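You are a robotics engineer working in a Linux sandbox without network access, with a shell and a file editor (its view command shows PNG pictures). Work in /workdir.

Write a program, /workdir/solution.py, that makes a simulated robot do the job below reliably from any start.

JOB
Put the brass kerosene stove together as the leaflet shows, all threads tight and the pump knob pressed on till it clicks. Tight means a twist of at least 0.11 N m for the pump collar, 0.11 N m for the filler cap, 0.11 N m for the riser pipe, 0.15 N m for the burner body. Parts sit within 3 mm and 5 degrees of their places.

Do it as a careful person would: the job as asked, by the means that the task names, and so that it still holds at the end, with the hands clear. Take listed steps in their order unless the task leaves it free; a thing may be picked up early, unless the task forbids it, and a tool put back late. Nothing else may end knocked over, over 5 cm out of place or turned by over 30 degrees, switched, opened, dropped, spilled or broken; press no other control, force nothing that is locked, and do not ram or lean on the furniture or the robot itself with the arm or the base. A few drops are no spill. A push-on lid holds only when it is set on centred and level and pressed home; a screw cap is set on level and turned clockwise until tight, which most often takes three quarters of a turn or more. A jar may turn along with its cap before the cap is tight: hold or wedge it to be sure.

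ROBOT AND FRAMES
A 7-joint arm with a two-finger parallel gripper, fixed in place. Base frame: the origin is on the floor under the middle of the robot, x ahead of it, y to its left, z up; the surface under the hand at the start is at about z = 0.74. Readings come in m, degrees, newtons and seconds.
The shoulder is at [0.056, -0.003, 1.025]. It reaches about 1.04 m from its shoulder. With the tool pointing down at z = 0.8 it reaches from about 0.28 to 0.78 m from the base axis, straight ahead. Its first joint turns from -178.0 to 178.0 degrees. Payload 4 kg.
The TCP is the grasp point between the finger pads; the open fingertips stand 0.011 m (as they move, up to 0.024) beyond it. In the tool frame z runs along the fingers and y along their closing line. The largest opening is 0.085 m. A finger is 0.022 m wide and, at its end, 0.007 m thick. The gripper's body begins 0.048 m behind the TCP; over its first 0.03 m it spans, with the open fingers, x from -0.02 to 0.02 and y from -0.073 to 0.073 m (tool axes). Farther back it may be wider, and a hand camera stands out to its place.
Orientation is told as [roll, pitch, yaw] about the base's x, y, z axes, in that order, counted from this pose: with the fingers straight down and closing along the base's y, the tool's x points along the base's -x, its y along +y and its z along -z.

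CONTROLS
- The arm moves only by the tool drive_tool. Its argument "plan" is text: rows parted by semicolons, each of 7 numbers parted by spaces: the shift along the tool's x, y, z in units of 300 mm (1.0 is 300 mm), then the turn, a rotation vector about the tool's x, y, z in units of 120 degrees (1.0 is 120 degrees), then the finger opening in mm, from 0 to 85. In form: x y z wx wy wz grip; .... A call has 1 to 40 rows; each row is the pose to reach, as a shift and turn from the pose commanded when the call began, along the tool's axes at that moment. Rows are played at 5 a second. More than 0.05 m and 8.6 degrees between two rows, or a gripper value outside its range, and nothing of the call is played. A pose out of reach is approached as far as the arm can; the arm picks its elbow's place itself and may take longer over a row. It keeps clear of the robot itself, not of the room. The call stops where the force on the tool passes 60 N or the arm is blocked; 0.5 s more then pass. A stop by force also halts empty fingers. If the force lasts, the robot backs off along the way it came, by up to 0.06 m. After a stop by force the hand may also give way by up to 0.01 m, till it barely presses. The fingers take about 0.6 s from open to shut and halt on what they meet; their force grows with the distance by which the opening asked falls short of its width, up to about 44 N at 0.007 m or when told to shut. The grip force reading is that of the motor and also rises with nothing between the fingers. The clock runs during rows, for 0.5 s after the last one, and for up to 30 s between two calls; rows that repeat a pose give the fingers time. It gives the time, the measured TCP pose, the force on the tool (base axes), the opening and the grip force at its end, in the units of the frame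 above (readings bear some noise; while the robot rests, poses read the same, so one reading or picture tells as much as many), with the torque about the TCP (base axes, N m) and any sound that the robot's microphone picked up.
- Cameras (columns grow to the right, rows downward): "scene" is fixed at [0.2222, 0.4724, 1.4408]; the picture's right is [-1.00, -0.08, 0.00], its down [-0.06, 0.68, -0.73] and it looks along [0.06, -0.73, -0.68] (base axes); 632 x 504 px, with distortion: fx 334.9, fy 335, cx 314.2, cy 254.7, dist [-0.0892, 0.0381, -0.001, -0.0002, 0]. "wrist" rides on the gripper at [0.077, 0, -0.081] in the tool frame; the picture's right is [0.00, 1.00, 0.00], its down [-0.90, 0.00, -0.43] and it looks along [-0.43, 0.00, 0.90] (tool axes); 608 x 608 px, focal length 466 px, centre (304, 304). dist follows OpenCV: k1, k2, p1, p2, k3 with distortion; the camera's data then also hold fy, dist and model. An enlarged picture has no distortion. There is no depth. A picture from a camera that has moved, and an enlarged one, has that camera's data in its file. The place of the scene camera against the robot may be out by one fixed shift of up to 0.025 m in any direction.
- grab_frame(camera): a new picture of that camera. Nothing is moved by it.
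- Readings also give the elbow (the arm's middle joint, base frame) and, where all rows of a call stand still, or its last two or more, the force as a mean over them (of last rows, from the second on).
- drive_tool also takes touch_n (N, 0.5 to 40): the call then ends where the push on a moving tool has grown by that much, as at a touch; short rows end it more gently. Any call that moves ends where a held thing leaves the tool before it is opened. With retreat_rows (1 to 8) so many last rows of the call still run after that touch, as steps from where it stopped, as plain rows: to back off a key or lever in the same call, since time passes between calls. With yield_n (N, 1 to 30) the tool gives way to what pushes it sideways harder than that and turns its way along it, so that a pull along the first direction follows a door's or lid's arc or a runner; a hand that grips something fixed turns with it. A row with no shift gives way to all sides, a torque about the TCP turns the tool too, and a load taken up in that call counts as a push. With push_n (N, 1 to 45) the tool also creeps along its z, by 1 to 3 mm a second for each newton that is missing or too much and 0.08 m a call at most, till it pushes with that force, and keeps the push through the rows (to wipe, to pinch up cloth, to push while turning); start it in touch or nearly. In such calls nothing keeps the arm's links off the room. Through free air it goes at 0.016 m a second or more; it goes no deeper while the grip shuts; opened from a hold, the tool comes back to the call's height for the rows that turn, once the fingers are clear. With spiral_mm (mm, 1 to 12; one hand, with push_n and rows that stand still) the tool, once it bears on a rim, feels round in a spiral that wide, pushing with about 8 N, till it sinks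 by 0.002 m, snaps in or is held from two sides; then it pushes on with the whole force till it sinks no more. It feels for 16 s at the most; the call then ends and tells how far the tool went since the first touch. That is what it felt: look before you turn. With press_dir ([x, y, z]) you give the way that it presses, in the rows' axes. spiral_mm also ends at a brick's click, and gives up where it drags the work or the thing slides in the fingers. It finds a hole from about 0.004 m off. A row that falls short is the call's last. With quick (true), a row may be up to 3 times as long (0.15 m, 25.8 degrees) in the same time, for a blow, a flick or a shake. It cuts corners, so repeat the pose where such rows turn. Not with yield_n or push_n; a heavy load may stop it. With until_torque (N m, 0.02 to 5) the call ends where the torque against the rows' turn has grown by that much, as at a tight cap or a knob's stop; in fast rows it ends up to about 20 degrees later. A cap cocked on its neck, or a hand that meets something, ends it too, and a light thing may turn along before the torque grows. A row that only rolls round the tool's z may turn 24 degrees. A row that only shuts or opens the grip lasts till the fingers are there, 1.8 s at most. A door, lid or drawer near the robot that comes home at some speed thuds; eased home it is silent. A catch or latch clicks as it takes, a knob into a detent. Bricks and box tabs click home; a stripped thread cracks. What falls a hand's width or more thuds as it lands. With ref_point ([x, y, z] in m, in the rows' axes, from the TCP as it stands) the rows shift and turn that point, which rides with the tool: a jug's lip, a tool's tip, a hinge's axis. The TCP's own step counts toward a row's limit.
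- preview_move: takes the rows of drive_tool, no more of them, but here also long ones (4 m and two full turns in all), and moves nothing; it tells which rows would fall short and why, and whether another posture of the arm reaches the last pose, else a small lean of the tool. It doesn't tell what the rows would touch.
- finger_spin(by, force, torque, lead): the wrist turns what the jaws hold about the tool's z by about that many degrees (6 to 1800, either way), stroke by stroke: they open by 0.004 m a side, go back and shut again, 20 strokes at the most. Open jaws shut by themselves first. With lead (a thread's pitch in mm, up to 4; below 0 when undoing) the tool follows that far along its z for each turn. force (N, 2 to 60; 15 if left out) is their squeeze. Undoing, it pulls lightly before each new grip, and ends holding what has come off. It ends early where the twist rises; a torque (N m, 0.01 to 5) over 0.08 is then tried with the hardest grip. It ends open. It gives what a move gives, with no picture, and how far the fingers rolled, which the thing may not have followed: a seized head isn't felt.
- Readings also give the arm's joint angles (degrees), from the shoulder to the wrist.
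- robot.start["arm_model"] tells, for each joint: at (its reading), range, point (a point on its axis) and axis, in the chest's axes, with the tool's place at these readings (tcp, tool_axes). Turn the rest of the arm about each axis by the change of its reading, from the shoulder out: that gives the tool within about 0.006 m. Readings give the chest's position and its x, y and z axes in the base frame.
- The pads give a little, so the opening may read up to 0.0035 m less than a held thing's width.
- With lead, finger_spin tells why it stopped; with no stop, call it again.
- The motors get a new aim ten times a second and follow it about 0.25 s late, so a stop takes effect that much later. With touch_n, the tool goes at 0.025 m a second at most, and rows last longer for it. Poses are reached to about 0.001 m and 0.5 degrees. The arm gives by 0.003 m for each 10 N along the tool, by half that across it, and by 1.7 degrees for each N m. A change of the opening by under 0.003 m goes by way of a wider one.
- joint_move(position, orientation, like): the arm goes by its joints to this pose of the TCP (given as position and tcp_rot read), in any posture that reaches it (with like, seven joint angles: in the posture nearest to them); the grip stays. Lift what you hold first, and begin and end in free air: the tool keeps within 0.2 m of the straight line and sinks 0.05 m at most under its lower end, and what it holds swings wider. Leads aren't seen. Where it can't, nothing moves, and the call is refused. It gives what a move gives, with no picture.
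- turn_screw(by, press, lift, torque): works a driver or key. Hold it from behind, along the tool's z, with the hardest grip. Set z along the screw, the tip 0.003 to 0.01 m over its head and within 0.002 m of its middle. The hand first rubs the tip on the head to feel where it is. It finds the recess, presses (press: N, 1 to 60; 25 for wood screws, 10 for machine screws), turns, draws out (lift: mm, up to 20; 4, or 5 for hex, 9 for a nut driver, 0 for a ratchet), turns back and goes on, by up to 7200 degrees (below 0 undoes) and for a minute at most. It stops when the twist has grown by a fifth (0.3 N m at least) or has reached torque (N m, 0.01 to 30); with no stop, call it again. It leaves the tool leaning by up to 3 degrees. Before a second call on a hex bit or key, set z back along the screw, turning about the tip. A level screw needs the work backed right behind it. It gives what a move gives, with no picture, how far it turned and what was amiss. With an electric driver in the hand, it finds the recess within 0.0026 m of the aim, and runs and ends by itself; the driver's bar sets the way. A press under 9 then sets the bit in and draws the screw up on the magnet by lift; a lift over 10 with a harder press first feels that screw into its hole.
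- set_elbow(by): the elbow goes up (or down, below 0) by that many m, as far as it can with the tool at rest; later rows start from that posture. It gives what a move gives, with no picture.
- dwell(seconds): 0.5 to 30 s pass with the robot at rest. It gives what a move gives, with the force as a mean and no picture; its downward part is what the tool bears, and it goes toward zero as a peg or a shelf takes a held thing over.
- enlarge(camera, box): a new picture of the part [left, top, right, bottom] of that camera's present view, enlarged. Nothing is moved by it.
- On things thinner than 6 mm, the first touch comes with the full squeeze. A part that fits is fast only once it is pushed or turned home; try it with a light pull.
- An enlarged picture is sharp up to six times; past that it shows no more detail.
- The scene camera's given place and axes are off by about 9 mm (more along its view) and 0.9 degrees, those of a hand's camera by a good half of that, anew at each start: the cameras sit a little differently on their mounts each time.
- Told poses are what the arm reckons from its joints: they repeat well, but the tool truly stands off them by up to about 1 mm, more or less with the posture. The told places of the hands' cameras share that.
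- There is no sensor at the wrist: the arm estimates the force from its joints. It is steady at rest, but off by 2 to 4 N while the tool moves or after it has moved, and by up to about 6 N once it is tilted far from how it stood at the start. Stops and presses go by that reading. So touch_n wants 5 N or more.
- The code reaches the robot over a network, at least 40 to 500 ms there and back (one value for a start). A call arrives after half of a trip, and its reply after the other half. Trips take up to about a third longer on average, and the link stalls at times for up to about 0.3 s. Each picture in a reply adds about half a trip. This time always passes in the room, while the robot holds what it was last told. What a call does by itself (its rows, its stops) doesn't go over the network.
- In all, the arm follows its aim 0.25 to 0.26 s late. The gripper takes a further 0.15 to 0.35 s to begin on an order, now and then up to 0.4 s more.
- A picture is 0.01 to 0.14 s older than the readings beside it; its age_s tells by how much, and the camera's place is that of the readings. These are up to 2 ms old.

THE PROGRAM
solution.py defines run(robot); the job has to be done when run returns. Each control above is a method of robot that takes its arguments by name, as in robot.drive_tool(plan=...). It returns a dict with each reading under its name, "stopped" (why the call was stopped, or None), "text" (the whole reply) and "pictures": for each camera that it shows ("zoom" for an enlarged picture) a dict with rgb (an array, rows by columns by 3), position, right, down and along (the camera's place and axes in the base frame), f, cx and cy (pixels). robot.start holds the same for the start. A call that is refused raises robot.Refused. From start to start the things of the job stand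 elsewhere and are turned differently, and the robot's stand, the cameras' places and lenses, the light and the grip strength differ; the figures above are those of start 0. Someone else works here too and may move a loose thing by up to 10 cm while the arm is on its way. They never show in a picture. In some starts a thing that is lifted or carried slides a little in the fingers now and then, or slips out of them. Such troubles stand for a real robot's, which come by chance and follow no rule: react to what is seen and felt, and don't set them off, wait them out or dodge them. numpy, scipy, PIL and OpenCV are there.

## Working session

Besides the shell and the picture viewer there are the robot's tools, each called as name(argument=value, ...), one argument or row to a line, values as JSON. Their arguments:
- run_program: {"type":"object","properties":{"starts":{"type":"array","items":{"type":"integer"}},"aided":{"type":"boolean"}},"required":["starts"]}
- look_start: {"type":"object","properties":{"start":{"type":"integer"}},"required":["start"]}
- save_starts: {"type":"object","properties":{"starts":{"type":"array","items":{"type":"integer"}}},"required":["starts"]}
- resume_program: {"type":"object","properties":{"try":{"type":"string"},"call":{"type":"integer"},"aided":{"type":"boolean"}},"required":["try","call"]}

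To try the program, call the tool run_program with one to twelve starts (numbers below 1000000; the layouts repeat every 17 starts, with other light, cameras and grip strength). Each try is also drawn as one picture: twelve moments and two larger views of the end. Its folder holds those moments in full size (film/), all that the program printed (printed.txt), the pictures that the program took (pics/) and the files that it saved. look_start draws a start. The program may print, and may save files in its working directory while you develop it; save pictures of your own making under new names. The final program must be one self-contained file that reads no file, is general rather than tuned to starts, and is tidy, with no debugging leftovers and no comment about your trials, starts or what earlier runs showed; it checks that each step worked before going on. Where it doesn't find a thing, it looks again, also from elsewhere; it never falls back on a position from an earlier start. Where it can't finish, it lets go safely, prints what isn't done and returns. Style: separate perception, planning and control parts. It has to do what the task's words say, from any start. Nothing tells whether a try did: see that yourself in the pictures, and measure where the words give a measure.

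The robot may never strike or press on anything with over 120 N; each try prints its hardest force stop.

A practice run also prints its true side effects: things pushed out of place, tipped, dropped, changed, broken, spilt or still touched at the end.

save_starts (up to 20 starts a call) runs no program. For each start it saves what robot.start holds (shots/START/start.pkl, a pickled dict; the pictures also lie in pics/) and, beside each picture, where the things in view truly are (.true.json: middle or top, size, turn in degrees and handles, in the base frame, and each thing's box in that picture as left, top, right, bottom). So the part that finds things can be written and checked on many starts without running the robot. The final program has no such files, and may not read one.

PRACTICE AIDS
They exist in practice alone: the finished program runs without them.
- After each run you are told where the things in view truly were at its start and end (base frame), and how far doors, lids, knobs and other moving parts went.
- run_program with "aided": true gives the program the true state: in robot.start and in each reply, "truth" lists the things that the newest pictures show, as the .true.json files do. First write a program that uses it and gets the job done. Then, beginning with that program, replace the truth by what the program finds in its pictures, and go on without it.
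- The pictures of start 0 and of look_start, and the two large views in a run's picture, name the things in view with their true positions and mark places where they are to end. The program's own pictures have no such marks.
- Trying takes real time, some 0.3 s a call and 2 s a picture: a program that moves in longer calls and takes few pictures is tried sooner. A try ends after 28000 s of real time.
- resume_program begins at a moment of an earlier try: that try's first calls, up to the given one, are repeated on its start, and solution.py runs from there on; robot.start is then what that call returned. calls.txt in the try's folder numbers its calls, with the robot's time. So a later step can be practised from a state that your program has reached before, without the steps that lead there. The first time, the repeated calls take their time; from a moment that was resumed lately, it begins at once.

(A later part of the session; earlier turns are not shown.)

View /workdir/view/a.png

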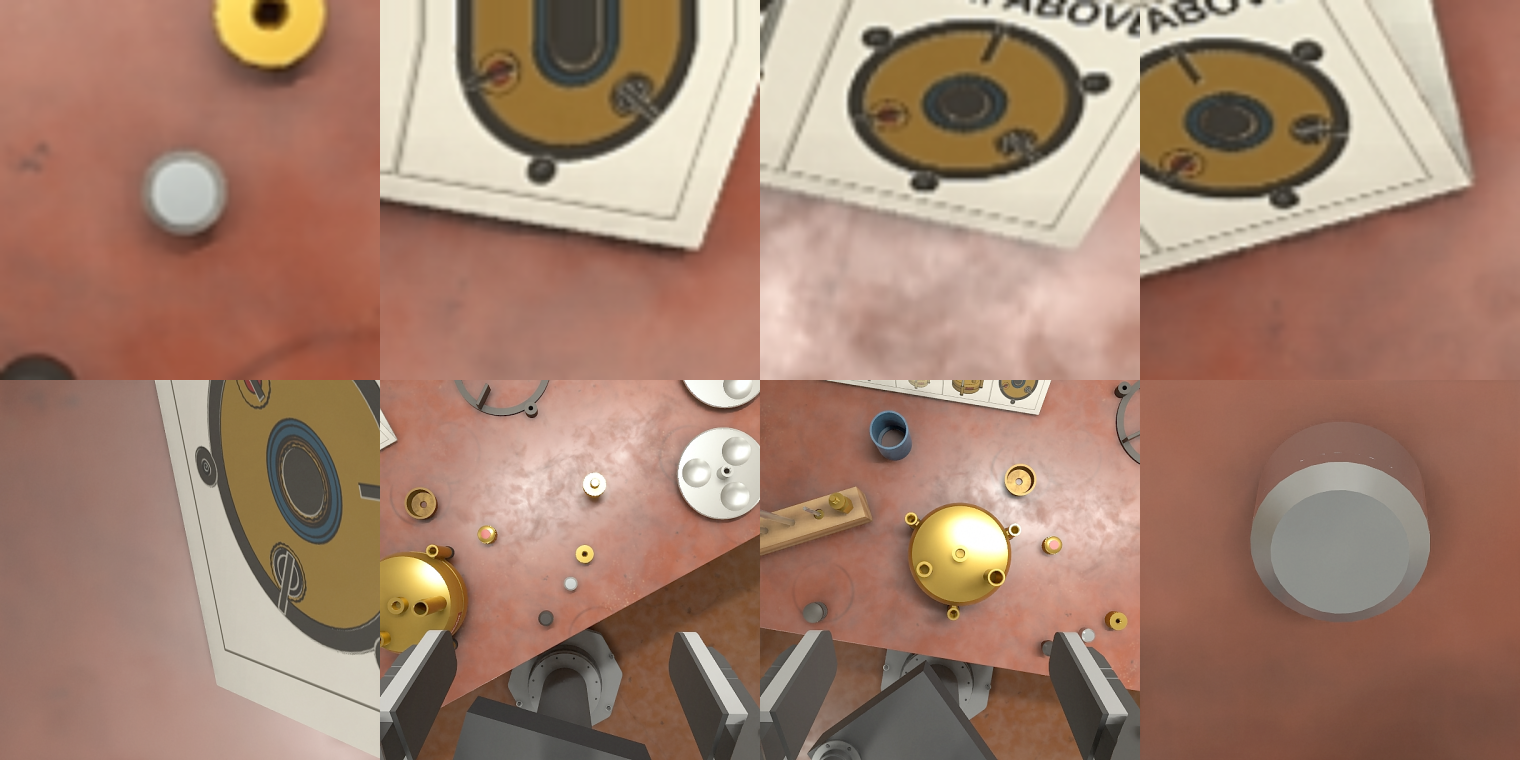

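```bash
cd /workdir && wc -l src/*.py && cat src/00_head.py src/10_shapes.py
```

```text
  112 src/00_head.py
  106 src/10_shapes.py
  172 src/20_models.py
  226 src/30_percept.py
  177 src/35_search.py
   62 src/36_locate.py
  127 src/37_scene.py
  263 src/40_plan.py
  121 src/50_control.py
  323 src/60_job.py
 1689 total
"""Puts the brass kerosene stove together in the leaflet's order, guided by the wrist camera.

Lengths are in mm, angles in degrees, and poses are 4 x 4 matrices in the robot's base frame.
The parts of the file: geometry, models, perception, planning, control, and the job itself.
"""
import contextlib
import functools
import itertools
import math
import re
from dataclasses import dataclass, field

import cv2
import numpy as np
from scipy.optimize import least_squares
from scipy.spatial import KDTree
from scipy.spatial.transform import Rotation

# ---------------------------------------------------------------------------- geometry

X, Y, Z = np.eye(3)


def frame(origin=(0, 0, 0), turn=(0, 0, 0)):
    """The pose at `origin`, turned by the rotation vector `turn`."""
    pose = np.eye(4)
    pose[:3, :3] = cv2.Rodrigues(np.radians(np.asarray(turn, float)))[0]
    pose[:3, 3] = origin
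    return pose


def apply(pose, points):
    return np.asarray(points, float) @ pose[:3, :3].T + pose[:3, 3]


def inverse(pose):
    return np.linalg.inv(pose)


def origin(pose):
    return pose[:3, 3].copy()


def turn_of(pose):
    return Rotation.from_matrix(pose[:3, :3]).as_rotvec(degrees=True)


def shifted(pose, by):
    return frame(by) @ pose


def at_height(pose, z):
    return shifted(pose, (z - pose[2, 3]) * Z)


def turned(pose, pivot, turn):
    """The pose turned about a point by a rotation vector, both in the base frame."""
    return frame(pivot, turn) @ shifted(pose, -pivot)


def turns(pose, angles, pivot=(0, 0, 0)):
    """The pose turned by each angle about the vertical through a point of its own frame."""
    return [turned(pose, apply(pose, pivot), angle * Z) for angle in angles]


def tilt_of(pose):
    return angle_between(pose[:3, 2], Z)


def blend(start, end, share):
    """The pose that lies by that share of the way from one pose to another."""
    way = inverse(start) @ end
    return start @ frame(share * origin(way), share * turn_of(way))


def upright(pose, pivot=(0, 0, 0)):
    """The pose with its tilt taken out, about a point of its own frame."""
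    return turned(pose, apply(pose, pivot), tilt_of(pose) * unit(np.cross(pose[:3, 2], Z)))


def length(vectors):
    return np.linalg.norm(vectors, axis=-1)


def unit(vectors):
    return vectors / np.maximum(length(vectors), 1e-12)[..., None]


def polar(radius, angle, z=0.0):
    return np.array([radius * math.cos(math.radians(angle)), radius * math.sin(math.radians(angle)), z])


def bearing(vector):
    return math.degrees(math.atan2(vector[1], vector[0]))


def angle_between(a, b):
    return math.degrees(math.acos(np.clip(unit(a) @ unit(b), -1, 1)))


def wrap(angle):
    return (angle + 180) % 360 - 180


def hand_pose(tcp, heading, lean=0.0):
    """A tool pose: fingers down, the camera toward `heading`, the fingertips swung that way by `lean`."""
    return frame(tcp, heading * Z) @ frame(turn=-lean * Y) @ frame(turn=180 * X)


def heading_of(tool):
    return bearing(np.cross(Z, tool[:3, 1]))


def spread(start, end, step):
    """Evenly spaced points on a line, each in the middle of its stretch."""
    start, end = np.asarray(start, float), np.asarray(end, float)
    count = max(1, round(float(np.linalg.norm(end - start)) / step))
    return start + np.multiply.outer((np.arange(count) + 0.5) / count, end - start)


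def circle(radius, z, step):
    """Points on a level circle round the z axis, with their tangents."""
    angles = spread(0, 2 * math.pi, min(step / max(radius, 0.1), 0.6))
    outward = np.stack([np.cos(angles), np.sin(angles), 0 * angles], 1)
    return radius * outward + z * Z, np.cross(Z, outward)


def stacked(pairs):
    return [np.concatenate(column) for column in zip(*pairs)]


class Lathe:
    """A turned shape, given by its outline of (radius, height) corners. A rough one has no edges to go by."""

    def __init__(self, colour, *outline, pose=np.eye(4), rough=False):
        self.colour, self.outline, self.pose, self.rough = colour, np.array(outline, float), pose, rough
        runs = unit(np.diff(self.outline, axis=0))
        sharp = np.r_[True, (runs[1:] * runs[:-1]).sum(1) < 0.88, True] & (self.outline[:, 0] > 0)
        self.creases = np.unique(self.outline[sharp], axis=0)

    def edges(self, eye, step):
        """The creases and the silhouette as seen from `eye`: points and tangents."""
        found = [circle(r, z, step) for r, z in self.creases]
        for (r0, z0), (r1, z1) in itertools.pairwise(self.outline):
            if abs(z1 - z0) < step:
                continue
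            cosine = (r0 + (eye[2] - z0) * (r1 - r0) / (z1 - z0)) / max(length(eye[:2]), 1e-6)
            if abs(cosine) < 1:
                for side in (-1, 1):
                    angle = bearing(eye) + side * math.degrees(math.acos(cosine))
                    start, end = polar(r0, angle, z0), polar(r1, angle, z1)
                    points = spread(start, end, max(2 * step, abs(z1 - z0) / 16))
                    found.append((points, np.tile(unit(end - start), (len(points), 1))))
        return stacked(found)

    def hides(self, points, eye):
        """Whether the shape stands between each point and the eye."""
        start, run = self.outline[:-1], np.diff(self.outline, axis=0)
        nz, nr = (unit(run) * (-1, 1)).T
        p, d = points.T[:, :, None], (eye - points).T[:, :, None]
        rest = nr * start[:, 0] + nz * (start[:, 1] - p[2])
        a = nr ** 2 * (d[0] ** 2 + d[1] ** 2) - (nz * d[2]) ** 2 + 1e-9
        b = nr ** 2 * (p[0] * d[0] + p[1] * d[1]) + rest * nz * d[2]
        square = b * b - a * (nr ** 2 * (p[0] ** 2 + p[1] ** 2) - rest ** 2)
        pierced = (nr == 0) | (square * length(eye - points)[:, None] ** 2 > 0.05 * a * a)
        hidden = np.zeros(len(points), bool)
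        for side in (-1, 1):
            t = (side * np.sqrt(np.maximum(square, 0)) - b) / a
            hit = p + t * d
            out, up = np.hypot(hit[0], hit[1]) - start[:, 0], hit[2] - start[:, 1]
            along = up * nr - out * nz
            on_face = (np.abs(out * nr + up * nz) < 0.05) & (along >= 0) & (along <= length(run))
            between = (t * length(eye - points)[:, None] > 0.3) & (t < 1)
            hidden |= (pierced & on_face & between).any(1)
        return hidden

    def skin(self, step):
        rings = [self.outline] + [spread(a, b, step) for a, b in itertools.pairwise(self.outline)
                                  if length(b - a) > step]
        return np.concatenate([circle(r, z, step)[0] for r, z in np.concatenate(rings)])


class Block:
    """A box between two opposite corners."""

    def __init__(self, colour, corner, opposite, pose=np.eye(4)):
        self.colour, self.pose, self.rough = colour, pose, False
        self.low, self.high = np.sort(np.array([corner, opposite], float), axis=0)
        self.corners = np.array(list(itertools.product(*zip(self.low, self.high))))

    def edges(self, eye, step):
        lines = [(spread(a, b, step), unit(b - a)) for a, b in itertools.combinations(self.corners, 2)
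                 if np.count_nonzero(a - b) == 1]
        return stacked((points, np.tile(along, (len(points), 1))) for points, along in lines)

    def hides(self, points, eye):
        ray = eye - points + 1e-9
        first, second = (self.low + 0.1 - points) / ray, (self.high - 0.1 - points) / ray
        return np.minimum(first, second).max(1).clip(0) < np.maximum(first, second).min(1).clip(None, 1)

    def skin(self, step):
        axes = [np.linspace(a, b, math.ceil((b - a) / step) + 1) for a, b in zip(self.low, self.high)]
        points = np.stack(np.meshgrid(*axes), -1).reshape(-1, 3)
        return points[((points == self.low) | (points == self.high)).any(1)]

    def distance(self, points):
        """How far the points are from the box; below zero inside it."""
        out = np.asfortranarray(np.maximum(self.low - points, points - self.high))
        return length(out.clip(0)) + out.max(-1).clip(None, 0)


def hidden_by(shapes, pose, points, eye):
    hidden = np.zeros(len(points), bool)
    for shape in shapes:
        back = inverse(pose @ shape.pose)
        hidden |= shape.hides(apply(back, points), apply(back, eye))
    return hidden
```

```bash
cd /workdir && cat src/20_models.py src/30_percept.py
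```

```text
# ---------------------------------------------------------------------------- models

TABLE = 740.0
LEG_SITES = [polar(94, angle) for angle in (0, 120, -120)]
PUMP_SITE, FILLER_SITE = polar(58, 60), polar(58, -60)
PITCH, THREAD_DEPTH = 1.5, 4.5


@dataclass(eq=False)
class Thing:
    """A rigid thing. Standing upright, its own frame has z up and its origin under its middle."""
    name: str
    shapes: list
    period: float = 0        # the turn about z after which it looks the same; 0 for a round thing
    probes: tuple = None     # points on it and beside it, where its outline from above won't do
    pose: np.ndarray = None  # None while it isn't known where it is

    def __post_init__(self):
        self.radius, self.height = length(self.skin()[:, :2]).max(), self.skin()[:, 2].max()
        self.extent = math.hypot(self.radius, self.height / 2)

    @functools.cache
    def skin(self, step=3.0):
        return np.concatenate([apply(shape.pose, shape.skin(step)) for shape in self.shapes])

    def middle(self, pose=None):
        return apply(self.pose if pose is None else pose, self.height / 2 * Z)

    def points(self, step=20.0):
        return apply(self.pose, self.skin(step))

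    def rests(self):
        """The poses in which it can rest on the table, upright first."""
        skin, rests = self.skin(), [frame(TABLE * Z)]
        if not self.period:
            centre = skin[:, 2].mean() * Z
            tipped = [frame(turn=tilt * Y) @ frame(-centre) for tilt in range(55, 182)]
            heights = [-apply(pose, skin)[:, 2].min() for pose in tipped]
            rests += [shifted(tipped[i], (TABLE + heights[i]) * Z) for i in range(1, len(tipped) - 1)
                      if heights[i - 1] > heights[i] <= heights[i + 1]]
        return rests


@dataclass(eq=False, kw_only=True)
class Part(Thing):
    seat: np.ndarray         # where its foot belongs, in the tank's frame
    entry: float             # how far above its seat it first meets its counterpart
    grip: np.ndarray         # the middle of where the pads hold it, in its own frame
    width: float             # its width there
    depth: float             # how far below the grip the fingertips may reach
    on_rod: bool = False     # whether that is the pump rod, which may lean
    twist: float = 0         # the torque that its thread gets, N m
    peg: tuple = None        # where its foot stands in the peg block
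    clicks: bool = False

    @functools.cache
    def waist(self):
        """Points 1 mm apart on the upright line through the grip, where the part is as wide as at the grip."""
        skin = self.skin(1.0)
        heights = skin[:, 2] if self.period else skin[np.abs(length(skin[:, :2]) - self.width / 2) < 1.3, 2]
        return self.grip * (1, 1, 0) + np.outer(np.unique(heights.round()), Z)

    def is_at(self, place, pose):
        """Whether the part, at that pose, stands upright in that place."""
        return tilt_of(pose) < 4 and length(origin(pose) - origin(place)) < (5 if self.slim else 2.5)

    @property
    def fastened(self):
        return bool(self.twist) or self.clicks

    @property
    def large(self):
        return self.extent > 42

    @property
    def slim(self):
        return bool(self.height > 8 * self.radius)


def make_tank():
    def tube(site, outer, bore, foot, top):
        return Lathe("brass", (outer, foot), (outer, top), (bore + 1.5, top), (bore, top - 1.5), (bore, foot),
                     (0, foot), pose=frame(site))

    body = Lathe("brass", (0, 4), (80, 4), (80, 30), (82.3, 34), (80, 35), (80, 52), (74, 64), (0, 73))
    return Thing("tank", [body, tube(0 * Z, 12.5, 6.8, 72, 82), tube(PUMP_SITE, 11.5, 8.4, 67, 125),
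                          tube(FILLER_SITE, 11.5, 7, 67, 86), *(tube(site, 9.5, 5.3, 8, 60) for site in LEG_SITES)],
                 period=360)


def make_peg_block():
    return Thing("peg block", [Block("wood", (-115, -25, 0), (115, 25, 48))], period=180)


def make_leaflet():
    slope = frame((0, -76, 0), 60 * X)

    def border(out):
        corners = [(-210 - out, 120, 0), (-210 - out, -out, 0), (210 + out, -out, 0), (210 + out, 120, 0)]
        return apply(slope, np.concatenate([spread(a, b, 20) for a, b in itertools.pairwise(corners)]))

    return Thing("leaflet", [Block("paper", (-210, 0, -0.3), (210, 305, 0), slope)], 360, (border(-14), border(14)))


def make_parts():
    """The stove's parts in the leaflet's order."""
    cap = (11.8, 10.5), (11.8, 1.5), (13.3, 0), (15.2, 0), (15, 16)
    filler = [Lathe("brass", (0, 10.5), *cap, (8, 18.7)), Lathe("red", (8, 19.5), (0, 19.5))]
    riser = [Lathe("brass", (7, 32), (7, 44.5), (12, 44.5), (12, 47.5), (5, 47.5), (5, 61), (4, 63), (0, 63)),
             Lathe("brass", (6, 10), (12, 10), (12, 32), (7, 32), rough=True),
             Lathe("brass", (0, 0), (4.8, 0), (6, 1.2), (6, 10))]
    rod = [Lathe("steel", (3, 16), (3, 86.5), (2.55, 88), (0, 88)),
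           Lathe("brass", (3, 36), (7.4, 36), (7.4, 40), (3, 40)),
           Lathe("leather", (0, 0), (6.5, 0), (8, 1.5), (8, 16), (3, 16))]
    collar = Lathe("brass", (3.5, 12.5), (5.4, 10.5), *cap, (5.4, 16), (3.5, 14), (3.5, 12.5))
    cup = Lathe("brass", (5.4, 1), (6.4, 0), (24, 0), (27, 15), (23.5, 15), (20.5, 3), (6.2, 3), (5.4, 2), (5.4, 1))
    burner = Lathe("brass", (0, 13), (5.3, 13), (5.3, 1.2), (6.5, 0), (9, 0), (9, 15.5), (16.5, 22), (18.7, 22),
                   (18.7, 34), (7.5, 34), (7.5, 40), (6.1, 43), (0, 43))
    thimble = Lathe("steel", (0, 12), (8, 12), (8, 1.5), (9.5, 0), (11.85, 0), (11.85, 13.5), (9, 16), (0, 16))
    flame_cap = Lathe("dark", (0, 18), (12.7, 18), (12.7, 1.5), (14.2, 0), (17, 0), (17, 20), (12, 22.3), (7, 23),
                      (0, 23))
    shield = Lathe("blue", (27.5, 0), (30.5, 0), (30.5, 50), (27.5, 50), (27.5, 8), (23.3, 8), (23.3, 5),
                   (27.5, 5), (27.5, 0))
    knob = Lathe("dark", (0, 10), (3.2, 10), (3.2, 1.5), (4.7, 0), (8.5, 0), (8.5, 11), (13, 15), (13, 23),
                 (9, 27), (0, 27))
    leg = Lathe("steel", (0, 0), (4, 0), (5, 1.5), (5, 165), (3.25, 165), (3.25, 172), (1.25, 178), (0, 178))
    ring = [Lathe("dark", (74, 0), (86, 0), (86, 4), (74, 4), (74, 0)),
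            *(Lathe("dark", (4, 2), (6, 0), (11, 0), (11, 12), (4, 12), (4, 2), pose=frame(s)) for s in LEG_SITES),
            *(Block("dark", (-86, -2.5, 4), (-46, 2.5, 20), frame(turn=angle * Z)) for angle in (0, 120, -120))]
    return [
        Part("filler cap", filler, seat=FILLER_SITE + 76 * Z, entry=10, grip=9 * Z, width=30, depth=6, twist=0.22),
        Part("riser pipe", riser, seat=72 * Z, entry=10, grip=38 * Z, width=24.5, depth=18, twist=0.22,
             peg=(-90, 0, 38)),
        Part("pump rod", rod, seat=PUMP_SITE + 69 * Z, entry=56, grip=78 * Z, width=6, depth=10, peg=(-45, 0, 6)),
        Part("pump collar", [collar], seat=PUMP_SITE + 115 * Z, entry=42, grip=9 * Z, width=30, depth=6,
             on_rod=True, twist=0.22),
        Part("spirit cup", [cup], seat=119.5 * Z, entry=15.5, grip=13 * Z, width=54, depth=10),
        Part("burner body", [burner], seat=122.5 * Z, entry=12.5, grip=28 * Z, width=37.5, depth=9, twist=0.28),
        Part("burner thimble", [thimble], seat=156.5 * Z, entry=9, grip=9 * Z, width=24, depth=6.5),
        Part("flame cap", [flame_cap], seat=156.5 * Z, entry=16, grip=13 * Z, width=34, depth=9),
        Part("wind shield", [shield], seat=129.5 * Z, entry=51, grip=40 * Z, width=61, depth=12),
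        Part("pump knob", [knob], seat=PUMP_SITE + 147 * Z, entry=10, grip=19 * Z, width=26, depth=9,
             on_rod=True, clicks=True),
        *(Part("stove leg", [leg], seat=site + 22 * Z, entry=38, grip=154 * Z, width=10, depth=11, peg=(45 * i, 0, 6))
          for i, site in enumerate(LEG_SITES)),
        Part("pan ring", ring, 120, seat=187 * Z, entry=13, grip=np.array([-58, 0, 13]), width=5, depth=8),
    ]


def fingertip(opening):
    """How far the fingertips stand beyond the TCP."""
    return np.interp(opening, (5, 30, 55, 70, 85), (24.1, 23.3, 19.7, 16.0, 10.7))


@functools.cache
def finger_blocks(opening):
    half, tip = opening / 2, fingertip(opening)
    return [Block("dark", (-11, side * half, tip - top), (11, side * (half + thick), tip - bottom))
            for side in (-1, 1) for thick, bottom, top in ((8, 0, 16), (15, 16, 50))]


@functools.cache
def hand_blocks(opening):
    """The fingers, their linkage, the gripper's body and the cameras, in the tool's frame."""
    widest = max(opening / 2 + 31, 65)
    steps = [(min(opening / 2 + out, widest), fingertip(opening) - back) for out, back in ((35, 45), (43, 57), (65, 71))]
    boxes = (*(((-20, -wide, -100), (20, wide, front)) for wide, front in steps), ((-40, -40, -320), (40, 40, -100)),
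             ((-53, -17, -125), (-30, 17, -80)), ((62, -20, -120), (97, 20, -80)),
             ((38, -20, -145), (70, 20, -105)), ((0, -45, -170), (75, 45, -145)))
    return finger_blocks(opening) + [Block("dark", *box) for box in boxes]


# ---------------------------------------------------------------------------- perception

def ramp(values, zero, one):
    return np.clip((values - zero) / (one - zero), 0, 1)


def sample(image, pixels, outside=0.0):
    """Reads the image at an array of (column, row) places, between pixels too."""
    grid = pixels.astype(np.float32).reshape(len(pixels), -1, 2)
    values = cv2.remap(image, grid, None, cv2.INTER_LINEAR, borderValue=(outside,) * 4)
    return values.reshape(pixels.shape[:-1] + image.shape[2:])


class View:
    """A picture of the wrist camera. `mount` is the camera's true pose against its told one, shared by all views."""

    def __init__(self, picture, mount, tool, opening):
        self.rgb = np.asarray(picture["rgb"])
        self.log = np.log(self.rgb.astype(np.float32) + 8)
        self.focal = picture["f"]
        self.centre = np.array([picture["cx"], picture["cy"]]) - 0.5
        self.told = frame(1000 * np.array(picture["position"]))
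        axes = np.transpose([picture["right"], picture["down"], picture["along"]])
        self.told[:3, :3] = Rotation.from_matrix(axes).as_matrix()
        self.mount, self.tool, self.opening = mount, tool, opening
        self.cache = {}

    @property
    def pose(self):
        return self.told @ self.mount

    def project(self, points):
        local = apply(inverse(self.pose), points)
        return self.focal * local[..., :2] / local[..., 2:].clip(1) + self.centre

    def pixel_size(self, point):
        return max(apply(inverse(self.pose), point)[2], 50) / self.focal

    def shows(self, points):
        """Whether the points are in the picture and not behind the fingers."""
        pixels = self.project(points)
        inside = ((pixels > 3) & (pixels < np.array(self.rgb.shape[1::-1]) - 4)).all(1)
        inside[inside] = ~hidden_by(finger_blocks(self.opening + 3), self.tool, points[inside], origin(self.pose))
        return inside

    def smooth(self, blur):
        if ("smooth", blur) not in self.cache:
            self.cache["smooth", blur] = cv2.GaussianBlur(self.log, (0, 0), blur)
        return self.cache["smooth", blur]

    def edge_field(self, blur):
        """Per pixel: cosine and sine of twice the edge normal's angle, scaled by how clear the edge is."""
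        if ("edges", blur) not in self.cache:
            gx, gy = (cv2.Sobel(self.smooth(blur), -1, dx, 1 - dx) for dx in (1, 0))
            xx, yy, xy = (gx * gx).sum(2), (gy * gy).sum(2), (gx * gy).sum(2)
            floor = 6 * np.median(xx + yy) + (0.25 / blur) ** 2
            self.cache["edges", blur] = np.dstack([xx - yy, 2 * xy]) / (xx + yy + floor)[..., None]
        return self.cache["edges", blur]

    def likeness(self, colour):
        """How much each pixel looks like that material, from 0 to 1; not a number on the fingers."""
        if colour not in self.cache:
            red, green, blue = np.moveaxis(self.smooth(1), 2, 0)
            self.cache[colour] = COLOURS[colour](red - green, green - blue, np.exp(green)).astype(np.float32)
            for pad in finger_blocks(self.opening):
                outline = cv2.convexHull(self.project(apply(self.tool, pad.skin(50))).astype(np.int32))
                cv2.fillConvexPoly(self.cache[colour], outline, math.nan)
        return self.cache[colour]


def greyness(warm, yellow):
    return ramp(np.hypot(warm - 0.04, 0.7 * (yellow - 0.08)), 0.26, 0.12)


COLOURS = {
    "red": lambda warm, yellow, light: ramp(warm - 1.3 * yellow.clip(None, 0.3), 0.0, 0.1),
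    "brass": lambda warm, yellow, light: np.maximum(ramp(yellow - 1.6 * warm.clip(0.12), 0.0, 0.15),
                                                    ramp(light, 230, 250)),
    "wood": lambda warm, yellow, light: ramp(np.hypot(warm - 0.28, 0.7 * (yellow - 0.42)), 0.17, 0.09),
    "leather": lambda warm, yellow, light: ramp(warm, 0.0, 0.1),
    "dark": lambda warm, yellow, light: greyness(warm, yellow),
    "steel": lambda warm, yellow, light: greyness(warm, yellow) * ramp(light, 55, 100),
    "paper": lambda warm, yellow, light: ramp(warm - yellow, 0.03, -0.03) * ramp(light, 70, 120),
    "blue": lambda warm, yellow, light: ramp(warm + yellow, -0.1, -0.4),
}


def in_sight(points, thing, pose, view, others):
    """Which of the points on the thing are hidden neither by itself nor by the others."""
    seen = view.shows(points)
    eye = origin(view.pose)
    seen[seen] = ~hidden_by(thing.shapes, pose, points[seen], eye)
    for other in others:
        if other is not thing:
            to_middle = other.middle() - eye
            near = seen & (length(np.cross(unit(points - eye), to_middle)) < other.extent)
            if near.any():
                seen[near] = ~hidden_by(other.shapes, other.pose, points[near], eye)
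    return seen


def visible_edges(thing, pose, view, others=(), spacing=5.0):
    """The thing's edge points and tangents, in its own frame, that the view would show at that pose."""
    step = spacing * view.pixel_size(thing.middle(pose))
    found = []
    for shape in thing.shapes:
        if not shape.rough:
            points, tangents = shape.edges(origin(inverse(pose @ shape.pose) @ view.pose), step)
            found.append((apply(shape.pose, points), tangents @ shape.pose[:3, :3].T))
    points, tangents = stacked(found)
    seen = in_sight(apply(pose, points), thing, pose, view, others)
    return points[seen], tangents[seen]


def edge_pixels(view, pose, points, tangents):
    """Where edge points fall in the picture, and the edges' normals there."""
    pixels = view.project(apply(pose, points))
    along = unit(view.project(apply(pose, points + 0.1 * tangents)) - pixels)
    return pixels, along[:, ::-1] * (1, -1)


def edge_match(thing, pose, view, others=(), shifts=np.zeros((1, 3)), grain=0.3):
    """For each shift of the pose: the summed agreement of the model's edges with the picture; and their number."""
    blur = max(1, round(0.7 * grain / view.pixel_size(thing.middle(pose))))
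    points, tangents = visible_edges(thing, pose, view, others, 2 + 2 * blur)
    if len(points) == 0:
        return np.zeros(len(shifts)), 0
    nx, ny = edge_pixels(view, pose, points, tangents)[1].T
    found = sample(view.edge_field(blur), view.project(apply(pose, points) + shifts[:, None]))
    return found[..., 0] @ (nx * nx - ny * ny) + found[..., 1] @ (2 * nx * ny), len(points)


def support(thing, pose, views, others=(), shifts=np.zeros((1, 3)), grain=0.3):
    """How well the pictures bear out the model at each shift of the pose, from 0 to 1."""
    sums, counts = zip(*(edge_match(thing, pose, view, others, shifts, grain) for view in views))
    return sum(sums) / (sum(counts) + 10)


def evidence(thing, pose, views, others=()):
    """Tells two poses of one thing apart: the more edges are borne out and the fewer are missing, the better."""
    return sum(agreed[0] - 0.2 * count for agreed, count in (edge_match(thing, pose, view, others) for view in views))


def merit(thing, pose, views, others=()):
    """The edges' support, cut down where one of the thing's colours is missing."""
    found = {}
    for view in views:
        for shape in thing.shapes:
            points = apply(pose @ shape.pose, shape.skin(max(2.5, thing.radius / 10)))
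            points = points[in_sight(points, thing, pose, view, others)]
            if len(points):
                found.setdefault(shape.colour, []).extend(sample(view.likeness(shape.colour), view.project(points)))
    shares = [np.nansum(values) / (np.isfinite(values).sum() + 1) for values in found.values() if len(values) > 8]
    return support(thing, pose, views, others)[0] * ramp(min(shares, default=0), 0.05, 0.3)


def ranked(thing, poses, views, reach, grain, others=(), axes=(X, Y), handicaps=0):
    """The poses, the best supported first, each shifted to its best place within `reach` along the axes."""
    limits = np.broadcast_to(np.round(np.divide(reach, grain)), len(axes))
    steps = np.array(list(itertools.product(*(np.arange(-limit, limit + 1) for limit in limits))))
    shifts = grain * steps[length(steps / (limits + 0.5)) <= 1] @ axes
    scores = np.array([support(thing, pose, views, others, shifts, grain) for pose in poses])
    return [shifted(poses[i], shifts[scores[i].argmax()]) for i in np.argsort(handicaps - scores.max(1))]


def best_shift(*arguments, **options):
    return ranked(*arguments, **options)[0]


def edge_offsets(view, pixels, normals, reach):
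    """Along each normal: the way to the likeliest edge within `reach` pixels, and how clear that edge is."""
    steps = np.arange(-math.ceil(2 * reach) - 3, math.ceil(2 * reach) + 4) / 2
    line = sample(view.smooth(1), pixels[:, None] + normals[:, None] * steps[:, None], np.nan)
    slope = np.nan_to_num(length(line[:, 4:] - line[:, :-4]))
    before, here, after, steps = slope[:, :-2], slope[:, 1:-1], slope[:, 2:], steps[3:-3]
    merit = ((here > before) & (here >= after)) * np.sqrt(here) * np.exp(-(steps / reach) ** 2)
    best = np.arange(len(pixels)), merit.argmax(1)
    bend = np.minimum(before[best] - 2 * here[best] + after[best], -1e-9)
    offsets = steps[best[1]] + (0.25 * (before[best] - after[best]) / bend).clip(-0.5, 0.5)
    field_there = sample(view.edge_field(1), pixels + normals * offsets[:, None])
    nx, ny = normals.T
    clear = field_there[:, 0] * (nx * nx - ny * ny) + field_there[:, 1] * 2 * nx * ny
    return offsets, ramp(clear, 0.15, 0.7) * (merit[best] > 0)


def twist_columns(points, pulls, about):
    """How a shift and a turn in the frame `about` move each point along its pull."""
    axes = about[:3, :3]
    return np.hstack([pulls @ axes, np.radians(np.cross(points - origin(about), pulls) @ axes)])


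def refine(thing, pose, views, play, others=(), reach=1.5, pivot=None, mount_play=(0,) * 6):
    """Fits the model's edges to those in the pictures and returns the better pose.

    `play` tells how far the pose may be off: three shifts and three turns in the frame `pivot`
    (the thing's own by default). With `mount_play` the camera's mount is corrected as well.
    """
    play = np.array([*play, *mount_play], float)
    pivot = np.eye(4) if pivot is None else inverse(pose) @ pivot
    total = np.zeros(12)
    for turn, part in enumerate((1, 1, 0.7, 0.5, 0.4, 0.3, 0.2, 0.2, 0.2)):
        if turn in (0, 4):
            edges = [visible_edges(thing, pose, view, others) for view in views]
        normal, right = np.eye(12), -total
        for view, (points, tangents) in zip(views, edges):
            if len(points) == 0:
                continue
            world = apply(pose, points)
            span = max(1.5, part * reach / view.pixel_size(world.mean(0)))
            pixels, normals = edge_pixels(view, pose, points, tangents)
            offsets, weights = edge_offsets(view, pixels, normals, span)
            weights = weights / (1 + (3 * offsets / span) ** 2) / (2 * span) ** 2
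            local = apply(inverse(view.pose), world)
            pulls = np.column_stack([normals, -(normals * local[:, :2]).sum(1) / local[:, 2]])
            pulls = pulls * view.focal / local[:, 2:] @ view.pose[:3, :3].T
            rows = np.hstack([twist_columns(world, pulls, pose @ pivot),
                              -twist_columns(world, pulls, view.pose)]) * play
            normal, right = normal + rows.T * weights @ rows, right + rows.T * weights @ offsets
        step = np.linalg.solve(normal, right)
        total += step
        step *= play
        pose = pose @ pivot @ frame(step[:3], step[3:6]) @ inverse(pivot)
        views[0].mount[:] = views[0].mount @ frame(step[6:9], step[9:])
    return pose
```

```bash
cd /workdir && cat src/35_search.py src/36_locate.py
```

```text
class ColourMap:
    """What several pictures say together about the materials in the room above a part of the table."""
    CELL, STOREY = 4.0, 10.0

    def __init__(self, views, centre, reach):
        steps = np.arange(-reach, reach + 1, self.CELL)
        self.places = np.dstack([*np.meshgrid(centre[0] + steps, centre[1] + steps), np.zeros((len(steps),) * 2)])
        self.views, self.layers = views, {}

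    def layer(self, colour, storey):
        if (colour, storey) not in self.layers:
            points = self.places + (TABLE + storey * self.STOREY) * Z
            seen = np.array([sample(view.likeness(colour), view.project(points), np.nan) for view in self.views])
            self.layers[colour, storey] = np.nansum(seen, 0) / (np.isfinite(seen).sum(0) + 0.1).astype(np.float32)
        return self.layers[colour, storey]

    def share(self, colour, probes):
        """For each place: the share of the probe points that have that colour, were the thing there."""
        total = 0
        for x, y, z in probes:
            layer = self.layer(colour, round((z - TABLE) / self.STOREY))
            move = np.float32([[1, 0, -x / self.CELL], [0, 1, -y / self.CELL]])
            total = total + cv2.warpAffine(layer, move, layer.shape, flags=cv2.INTER_NEAREST)
        return total / len(probes)

    def spots(self, thing, rest, angles, count, taken=(), grounds=("red",)):
        """The likeliest poses: where the thing's colour lies in its shape, with those of the grounds round it."""
        on, beside = probes_of(thing, rest)
        colour, headings = thing.shapes[0].colour, [frame(turn=angle * Z) for angle in angles]

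        def set_off(probes):
            return np.minimum(sum(self.share(ground, probes) for ground in grounds if ground != colour), 1)

        scores = np.array([self.share(colour, apply(turn, on)) * set_off(apply(turn, beside)) for turn in headings])
        best = scores.max(0)
        for other in taken:
            cells = (apply(other.pose, other.skin())[:, :2] - self.places[0, 0, :2]) / self.CELL
            cv2.fillConvexPoly(best, cv2.convexHull(cells.round().astype(np.int32)), 0)
        for _ in range(count):
            cell = np.unravel_index(best.argmax(), best.shape)
            if best[cell] < 0.08:
                return
            yield shifted(headings[scores[:, cell[0], cell[1]].argmax()] @ rest, self.places[cell])
            cv2.circle(best, cell[::-1], 6, 0, -1)

    def matches(self, thing, rest, others, fallen=False):
        """Fits the thing's model at its likeliest spots: the merit and the pose for each."""
        turnable, coarse = has_heading(thing, rest), max(1.0, thing.radius / 100)
        angles = range(0, 360 if fallen else thing.period or 360, 5) if turnable else [0]
        taken = [other for other in others if other.name == "leaflet" or not (fallen and thing.large)]
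        grounds = ("red", "brass", "wood") if fallen else ("red",)
        for pose in self.spots(thing, rest, angles, 4 if thing.period else 10, taken, grounds):
            views = showing(self.views, thing, pose)
            if views:
                poses = turns(pose, likely_turns(thing) if turnable else [0], thing.height / 2 * Z)
                if fallen and thing.large and not thing.period:
                    poses += [end_for_end(thing, pose) for pose in poses]
                    pose = best_shift(thing, poses, views, (6, 24), 1.4, others, pose[:3, 1:3].T)
                else:
                    pose = best_shift(thing, poses, views, 8 * coarse, 1.4 * coarse, others)
                pose = polish(thing, pose, views, others, 2 * coarse, fallen and len(views) > 1)
                yield merit(thing, pose, views, others), pose


def showing(views, thing, pose):
    return [view for view in views if view.shows(apply(pose, thing.skin(20))).mean() > 0.3]


def end_for_end(thing, pose):
    return pose @ frame(thing.height * Z, 180 * X)


def polish(thing, pose, views, others, reach, free=False):
    """Refines the pose, on the level or else in every way."""
    if not free:
        play = 3, 3, 0, 0, 0, 2 * has_heading(thing, pose)
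        return refine(thing, pose, views, play, others, reach, frame(thing.middle(pose)))
    for _ in range(2):
        play = 2, 2, 2, 6, 6, 2 * bool(thing.period)
        pose = refine(thing, pose, views, play, others, reach, pose @ frame(thing.height / 2 * Z))
    return pose


def propped(part):
    """Poses of a large part that leans on something, or lies on top of it."""
    flat, slopes = part.rests()[0 if part.period else 1], (9, 18, 27, 38) + (52, 68) * part.slim
    poses = [flat @ frame(turn=roll * Z) for roll in range(0, part.period or 1, 30)]
    poses = [turned(pose, part.middle(pose), -slope * Y) for pose in poses for slope in slopes]
    poses = [shifted(pose, (TABLE - apply(pose, part.skin())[:, 2].min()) * Z) for pose in poses]
    return poses + [shifted(flat, height * Z) for height in (48, 70)]


def perched(part, perch, views, others):
    """Fits the part round a spot on top of another thing, where colours may not tell: merits and poses."""
    poses = []
    for rest in part.rests():
        angles = likely_turns(part, unknown=True) if has_heading(part, rest) else [0]
        poses += turns(shifted(rest, perch - TABLE * Z), angles, part.height / 2 * Z)
    views = showing(views, part, poses[0])
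    if len(views) > 1:
        for pose in ranked(part, poses, views, (30, 30, 5), 2.5, axes=(X, Y, Z))[:3]:
            pose = polish(part, pose, views, others, 3, free=True)
            yield merit(part, pose, views, others), pose


def swayed(part, pose, angle):
    middle = part.height / 2 * Z
    return [pose @ frame(middle, (x, y, 0)) @ frame(-middle) for x in (-angle, 0, angle) for y in (-angle, 0, angle)]


def fit_freely(part, guess, views, others):
    """The pose of a part that is near the guess. A small part may lie any way up, a large one end for end."""
    if part.large:
        poses = swayed(part, guess, 4) + swayed(part, end_for_end(part, guess), 4)
    else:
        poses = [frame(part.middle(guess), heading * Z) @ frame(turn=tilt * Y) @ frame(-part.height / 2 * Z)
                 for tilt in range(0, 181, 15) for heading in spread(0, 360, 15 / (polar(1, tilt)[1] + 0.01))]
    fits = []
    for pose in [guess, *ranked(part, poses, views, (10, 10, 14), 2, others, guess[:3, :3].T)[:8]]:
        for way_round in (pose, end_for_end(part, pose)):
            near = best_shift(part, swayed(part, way_round, 1.5) if part.large else [way_round], views,
                              (2, 2, 5), 0.8, others, pose[:3, :3].T)
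            fits.append(polish(part, near, views, others, 0.8 if part.large else 1.5, free=True))
    best = max(fits, key=lambda fit: evidence(part, fit, views, others))
    usual = polish(part, best_shift(part, [usual_rest(part, best)], views, 2, 0.4, others), views, others, 0.8)
    return usual if 1.15 * evidence(part, usual, views, others) > evidence(part, best, views, others) else best


def usual_rest(part, pose):
    """About that pose, but lying flat on the table if the part is slim, and else standing on it."""
    rest = frame(turn=bearing(pose[:3, 0 if part.period else 2]) * Z) @ part.rests()[1 if part.slim else 0]
    return shifted(rest, (part.middle(pose) - part.middle(rest)) * (1, 1, 0))


def coincides(part, pose, points):
    """Whether the part's upper side would lie in a surface that is known already."""
    skin = apply(pose, part.skin())
    top = skin[~hidden_by(part.shapes, pose, skin + 0.1 * Z, part.middle(pose) + 100 * Z)]
    return (KDTree(points).query(top)[0] < 3).mean() > 0.5


def has_heading(thing, pose):
    """Whether a turn about the vertical changes the thing's looks."""
    return bool(thing.period) or 4 < tilt_of(pose) < 174


def likely_turns(thing, unknown=False):
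    """By how much its heading may be off, if that is unknown or else taken from its patch of colour."""
    if unknown or thing.extent < 40 or thing.name == "tank":
        return np.arange(0, 360, 300 / max(thing.extent, 25))
    return range(-5, 6)


def probes_of(thing, pose, count=32):
    """Points on the top of the thing's main material, and points just beside the thing, as seen from above."""
    if thing.probes:
        return [apply(pose, points) for points in thing.probes]
    whole = apply(pose, thing.skin())
    main = apply(pose, Thing("main", [s for s in thing.shapes if s.colour == thing.shapes[0].colour]).skin())
    corner = whole[:, :2].min(0) - 20

    def disc(cells):
        return cv2.getStructuringElement(cv2.MORPH_ELLIPSE, (2 * cells + 1,) * 2)

    def grown(skin, cells):
        top = np.zeros((np.ptp(whole[:, :2], axis=0) / 2).astype(int) + 21, np.float32)
        np.maximum.at(top, tuple(((skin[:, :2] - corner) / 2).round().astype(int).T), skin[:, 2])
        return cv2.dilate(top, disc(cells))

    def chosen(heights):
        cells = np.argwhere(heights > 0)
        cells = cells[(np.arange(count) * 0.618 % 1 * len(cells)).astype(int)]
        return np.column_stack([cells * 2 + corner, heights[tuple(cells.T)]])

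    return chosen(cv2.erode(grown(main, 2), disc(2))), chosen(grown(whole, 6) * (grown(whole, 4) == 0))

def sight_tank(tank, guess, view, angles):
    """The tank's pose as one view has it, while the camera's mount is still unknown: support and pose."""
    body = Thing("body", tank.shapes[:1])
    pose = best_shift(body, [shifted(guess, z * Z) for z in range(-20, 21, 5)], [view], 24, 2)
    pose = best_shift(tank, turns(pose, angles), [view], 4, 2)
    for reach in (4, 2):
        pose = refine(tank, pose, [view], (5, 5, 8, 0.5, 0.5, 3), reach=reach)
    return support(tank, pose, [view])[0], pose


def calibrate(tank, sightings):
    """Sets the camera's mount so that all the (view, pose) sightings agree; returns the tank's pose."""
    views, marks = [view for view, _ in sightings], tank.skin(30)
    seen = [view.project(apply(pose, marks)) for view, pose in sightings]
    first = sightings[0][1]

    def settle(x):
        views[0].mount[:] = frame(x[:3], x[3:6] / 10)
        return frame((first[0, 3] + x[6], first[1, 3] + x[7], TABLE), (bearing(first[:3, 0]) + x[8]) * Z)

    def misses(x):
        world = apply(settle(x), marks)
        return np.concatenate([x, *((view.project(world) - at).ravel() for view, at in zip(views, seen))])

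    pose = settle(least_squares(misses, np.zeros(9), loss="soft_l1").x)
    for reach in (2, 1):
        pose = refine(tank, pose, views, (5, 5, 0, 0, 0, 2), reach=reach, mount_play=(4, 4, 4, 0.5, 0.5, 0.5))
    return pose


def doubt(pose, expected):
    """How much more support it takes to believe that a held part has tipped from the expected pose to that one."""
    return 0.04 * math.sqrt(min(angle_between(pose[:3, 2], expected[:3, 2]), 9))


def fit_in_hand(part, view, slides, tilts):
    """The pose of a held part that may have slid down, and tipped about the closing line, by so much."""
    def best(poses, reach):
        return best_shift(part, poses, [view], reach, 0.4, (), plane, [doubt(pose, part.pose) for pose in poses])

    def pinched(pose):
        points = apply(pose, part.waist())
        return points[length(points - apply(view.tool, (fingertip(part.width) - 8) * Z)).argmin()]

    level = frame(turn=heading_of(view.tool) * Z)
    plane, sways = level[:3, :2].T, part.large
    tipped = [turned(part.pose, pinched(part.pose), tilt * plane[1]) for tilt in tilts]
    pose = best([shifted(pose, -slide * Z) for pose in tipped for slide in slides], (6, 3))
    if sways:
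        angles = itertools.product((-0.6, 0, 0.6), np.arange(-4, 4.1, 0.5))
        pose = best([turned(pose, pinched(pose), by @ plane) for by in angles], 0.4)
    play = (1, 1, 1, sways, sways or len(tilts) > 1, bool(part.period))
    return refine(part, pose, [view], play, reach=0.6, pivot=shifted(level, pinched(pose)))


def fit_within_play(part, seat, views, others):
    """The pose of a part on that seat: a slim one may lean in its socket, another may sit a little aside."""
    if not part.slim:
        return best_shift(part, turns(seat, (0, -0.6, 0.6) if part.period else [0]), views, 2, 0.2, others)
    tip = Thing("tip", [Lathe("steel", *part.shapes[0].outline.clip((0, 0.9 * part.height)))])
    aside = origin(best_shift(tip, [seat], views, 5, 0.2, others)) - origin(seat)
    return turned(seat, origin(seat), np.degrees(np.cross(Z, aside) / part.height))
```

```bash
cd /workdir && cat src/37_scene.py
```

```text
class Scene:
    """Where the things are, kept up to date from pictures."""
    CERTAIN, FOUND, MADE_OUT = 0.62, 0.45, 0.35

    def __init__(self):
        self.tank, self.block, self.leaflet, self.parts = make_tank(), make_peg_block(), make_leaflet(), make_parts()
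        self.rod = next(part for part in self.parts if part.name == "pump rod")
        self.pegged = {part for part in self.parts if part.peg}
        self.mounted = []
        self.places = []

    def known(self, *without):
        return [thing for thing in (self.tank, self.block, self.leaflet, *self.parts)
                if thing.pose is not None and thing not in without]

    def loose(self):
        """The things that lie on the table by themselves, the largest first."""
        parts = [part for part in self.parts if part not in (*self.pegged, *self.mounted)]
        return [self.leaflet, self.block, *sorted(parts, key=lambda part: -part.radius)]

    def riders(self, thing):
        return {self.tank: self.mounted, self.block: self.pegged}.get(thing, [])

    def obstacles(self, *without):
        return np.concatenate([thing.points(8 if thing.period else 4) for thing in self.known(*without)])

    def seat(self, part):
        return self.tank.pose @ frame(part.seat)

    def put(self, thing, pose):
        """Notes a thing's pose; what stands on it goes along."""
        for part in self.riders(thing):
            part.pose = pose @ (frame(part.peg) if thing is self.block else inverse(thing.pose) @ part.pose)
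        thing.pose = pose

    def find_tank(self, views):
        """Finds the tank in the survey's pictures, and with it the camera's mount; tells whether it did."""
        for guess in ColourMap(views, (450, 50), 650).spots(self.tank, frame(TABLE * Z), [0], 3):
            near = [view for view in views if view.shows(apply(guess, self.tank.skin(20))).mean() > 0.5]
            sightings = [sight_tank(self.tank, guess, view, range(0, 360, 3)) for view in near]
            if sightings:
                guess = at_height(max(sightings, key=lambda sighting: sighting[0])[1], TABLE)
                if self.calibrate(guess, near):
                    return True
        return False

    def calibrate(self, guess, views):
        sightings = [(view, *sight_tank(self.tank, guess, view, [0])) for view in views]
        good = [(view, pose) for view, score, pose in sightings if score > 0.55]
        if good:
            self.put(self.tank, calibrate(self.tank, good))
        return len(good)

    def find(self, thing, colours):
        """Looks for the thing, standing on the table, all over the colour map; tells whether it was found."""
        matches = colours.matches(thing, frame(TABLE * Z), self.known(thing, *self.riders(thing)))
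        score, pose = max(matches, key=lambda match: match[0], default=(0, None))
        if score < self.FOUND:
            return False
        if thing is self.block:
            pose = max(turns(pose, (0, 180)), key=lambda block: sum(
                support(part, block @ frame(part.peg), colours.views, grain=1.5)[0] for part in self.pegged))
        self.put(thing, pose)
        self.places.append(origin(pose))
        return True

    def perches(self):
        """Spots on top of the stove and the peg block."""
        stove = np.concatenate([thing.points() for thing in (self.tank, *self.mounted)]) - origin(self.tank.pose)
        spots = [polar(45, angle, 67) for angle in range(0, 360, 60)] + [stove[length(stove[:, :2]) < 20, 2].max() * Z]
        pegs = [] if self.block.pose is None else apply(self.block.pose, spread((-112, 0, 48), (112, 0, 48), 45))
        return [*apply(self.tank.pose, spots), *pegs]

    def suspects(self, part, colours):
        """Poses in which the part may have come to rest after a fall, the likeliest first."""
        others = self.known(part)
        rests = part.rests() + (propped(part) if part.large else [])
        matches = [match for rest in rests for match in colours.matches(part, rest, others, fallen=True)]
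        if part.extent < 50:
            matches += [match for perch in self.perches() for match in perched(part, perch, colours.views, others)]
        poses, surfaces = [], self.obstacles(part)
        for score, pose in sorted(matches, key=lambda match: -match[0]):
            apart = all(length(part.middle(pose) - part.middle(other)) > 15 for other in poses)
            if score > 0.2 and apart and not coincides(part, pose, surfaces):
                poses.append(pose)
        return poses

    def make_out(self, part, guess, views):
        """How the part lies, going by close views of about that pose: the merit and the pose."""
        others = self.known(part)
        pose = fit_freely(part, guess, views, others)
        if len(showing(views, part, pose)) < 2 or coincides(part, pose, self.obstacles(part)):
            return 0, pose
        return max(merit(part, pose, views, others), support(part, pose, views, others)[0] - 0.15), pose

    def track(self, thing, views):
        """Corrects the place of a thing that is at rest; tells whether it is still about there."""
        others, turnable = self.known(thing), has_heading(thing, thing.pose)
        pose = best_shift(thing, turns(thing.pose, (0, -1.5, 1.5) if turnable else [0]), views, 6, 0.7, others)
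        pose = polish(thing, pose, views, others, 1.0)
        there = merit(thing, pose, views, others) > (self.MADE_OUT if thing in self.parts else self.FOUND)
        if there:
            self.put(thing, pose)
        return there

    def track_held(self, part, view):
        """Corrects the pose of the part between the fingers; tells whether it was made out."""
        pose = fit_in_hand(part, view, range(-2, 11), [0])
        if support(part, pose, [view]) < self.CERTAIN:
            far = fit_in_hand(part, view, range(-10, 29, 2), range(-24, 25, 3))
            if support(part, far, [view]) > support(part, pose, [view]) + 0.02 + doubt(far, part.pose):
                pose = far
        there = support(part, pose, [view])[0] > self.MADE_OUT
        if there:
            part.pose = pose
        return there

    def track_seated(self, part, views):
        """Tells whether the part is seen on its seat rather than above it, and notes how it stands there."""
        others = self.known(part)
        rises = np.arange(0, 17, 4) * (3 if part.slim else 1)
        poses = [fit_within_play(part, shifted(self.seat(part), rise * Z), views, others) for rise in rises]
        scores = [support(part, pose, views, others)[0] for pose in poses]
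        there = scores[0] > max(self.MADE_OUT, max(scores) - 0.06)
        if there:
            part.pose = poses[0]
        return there
```

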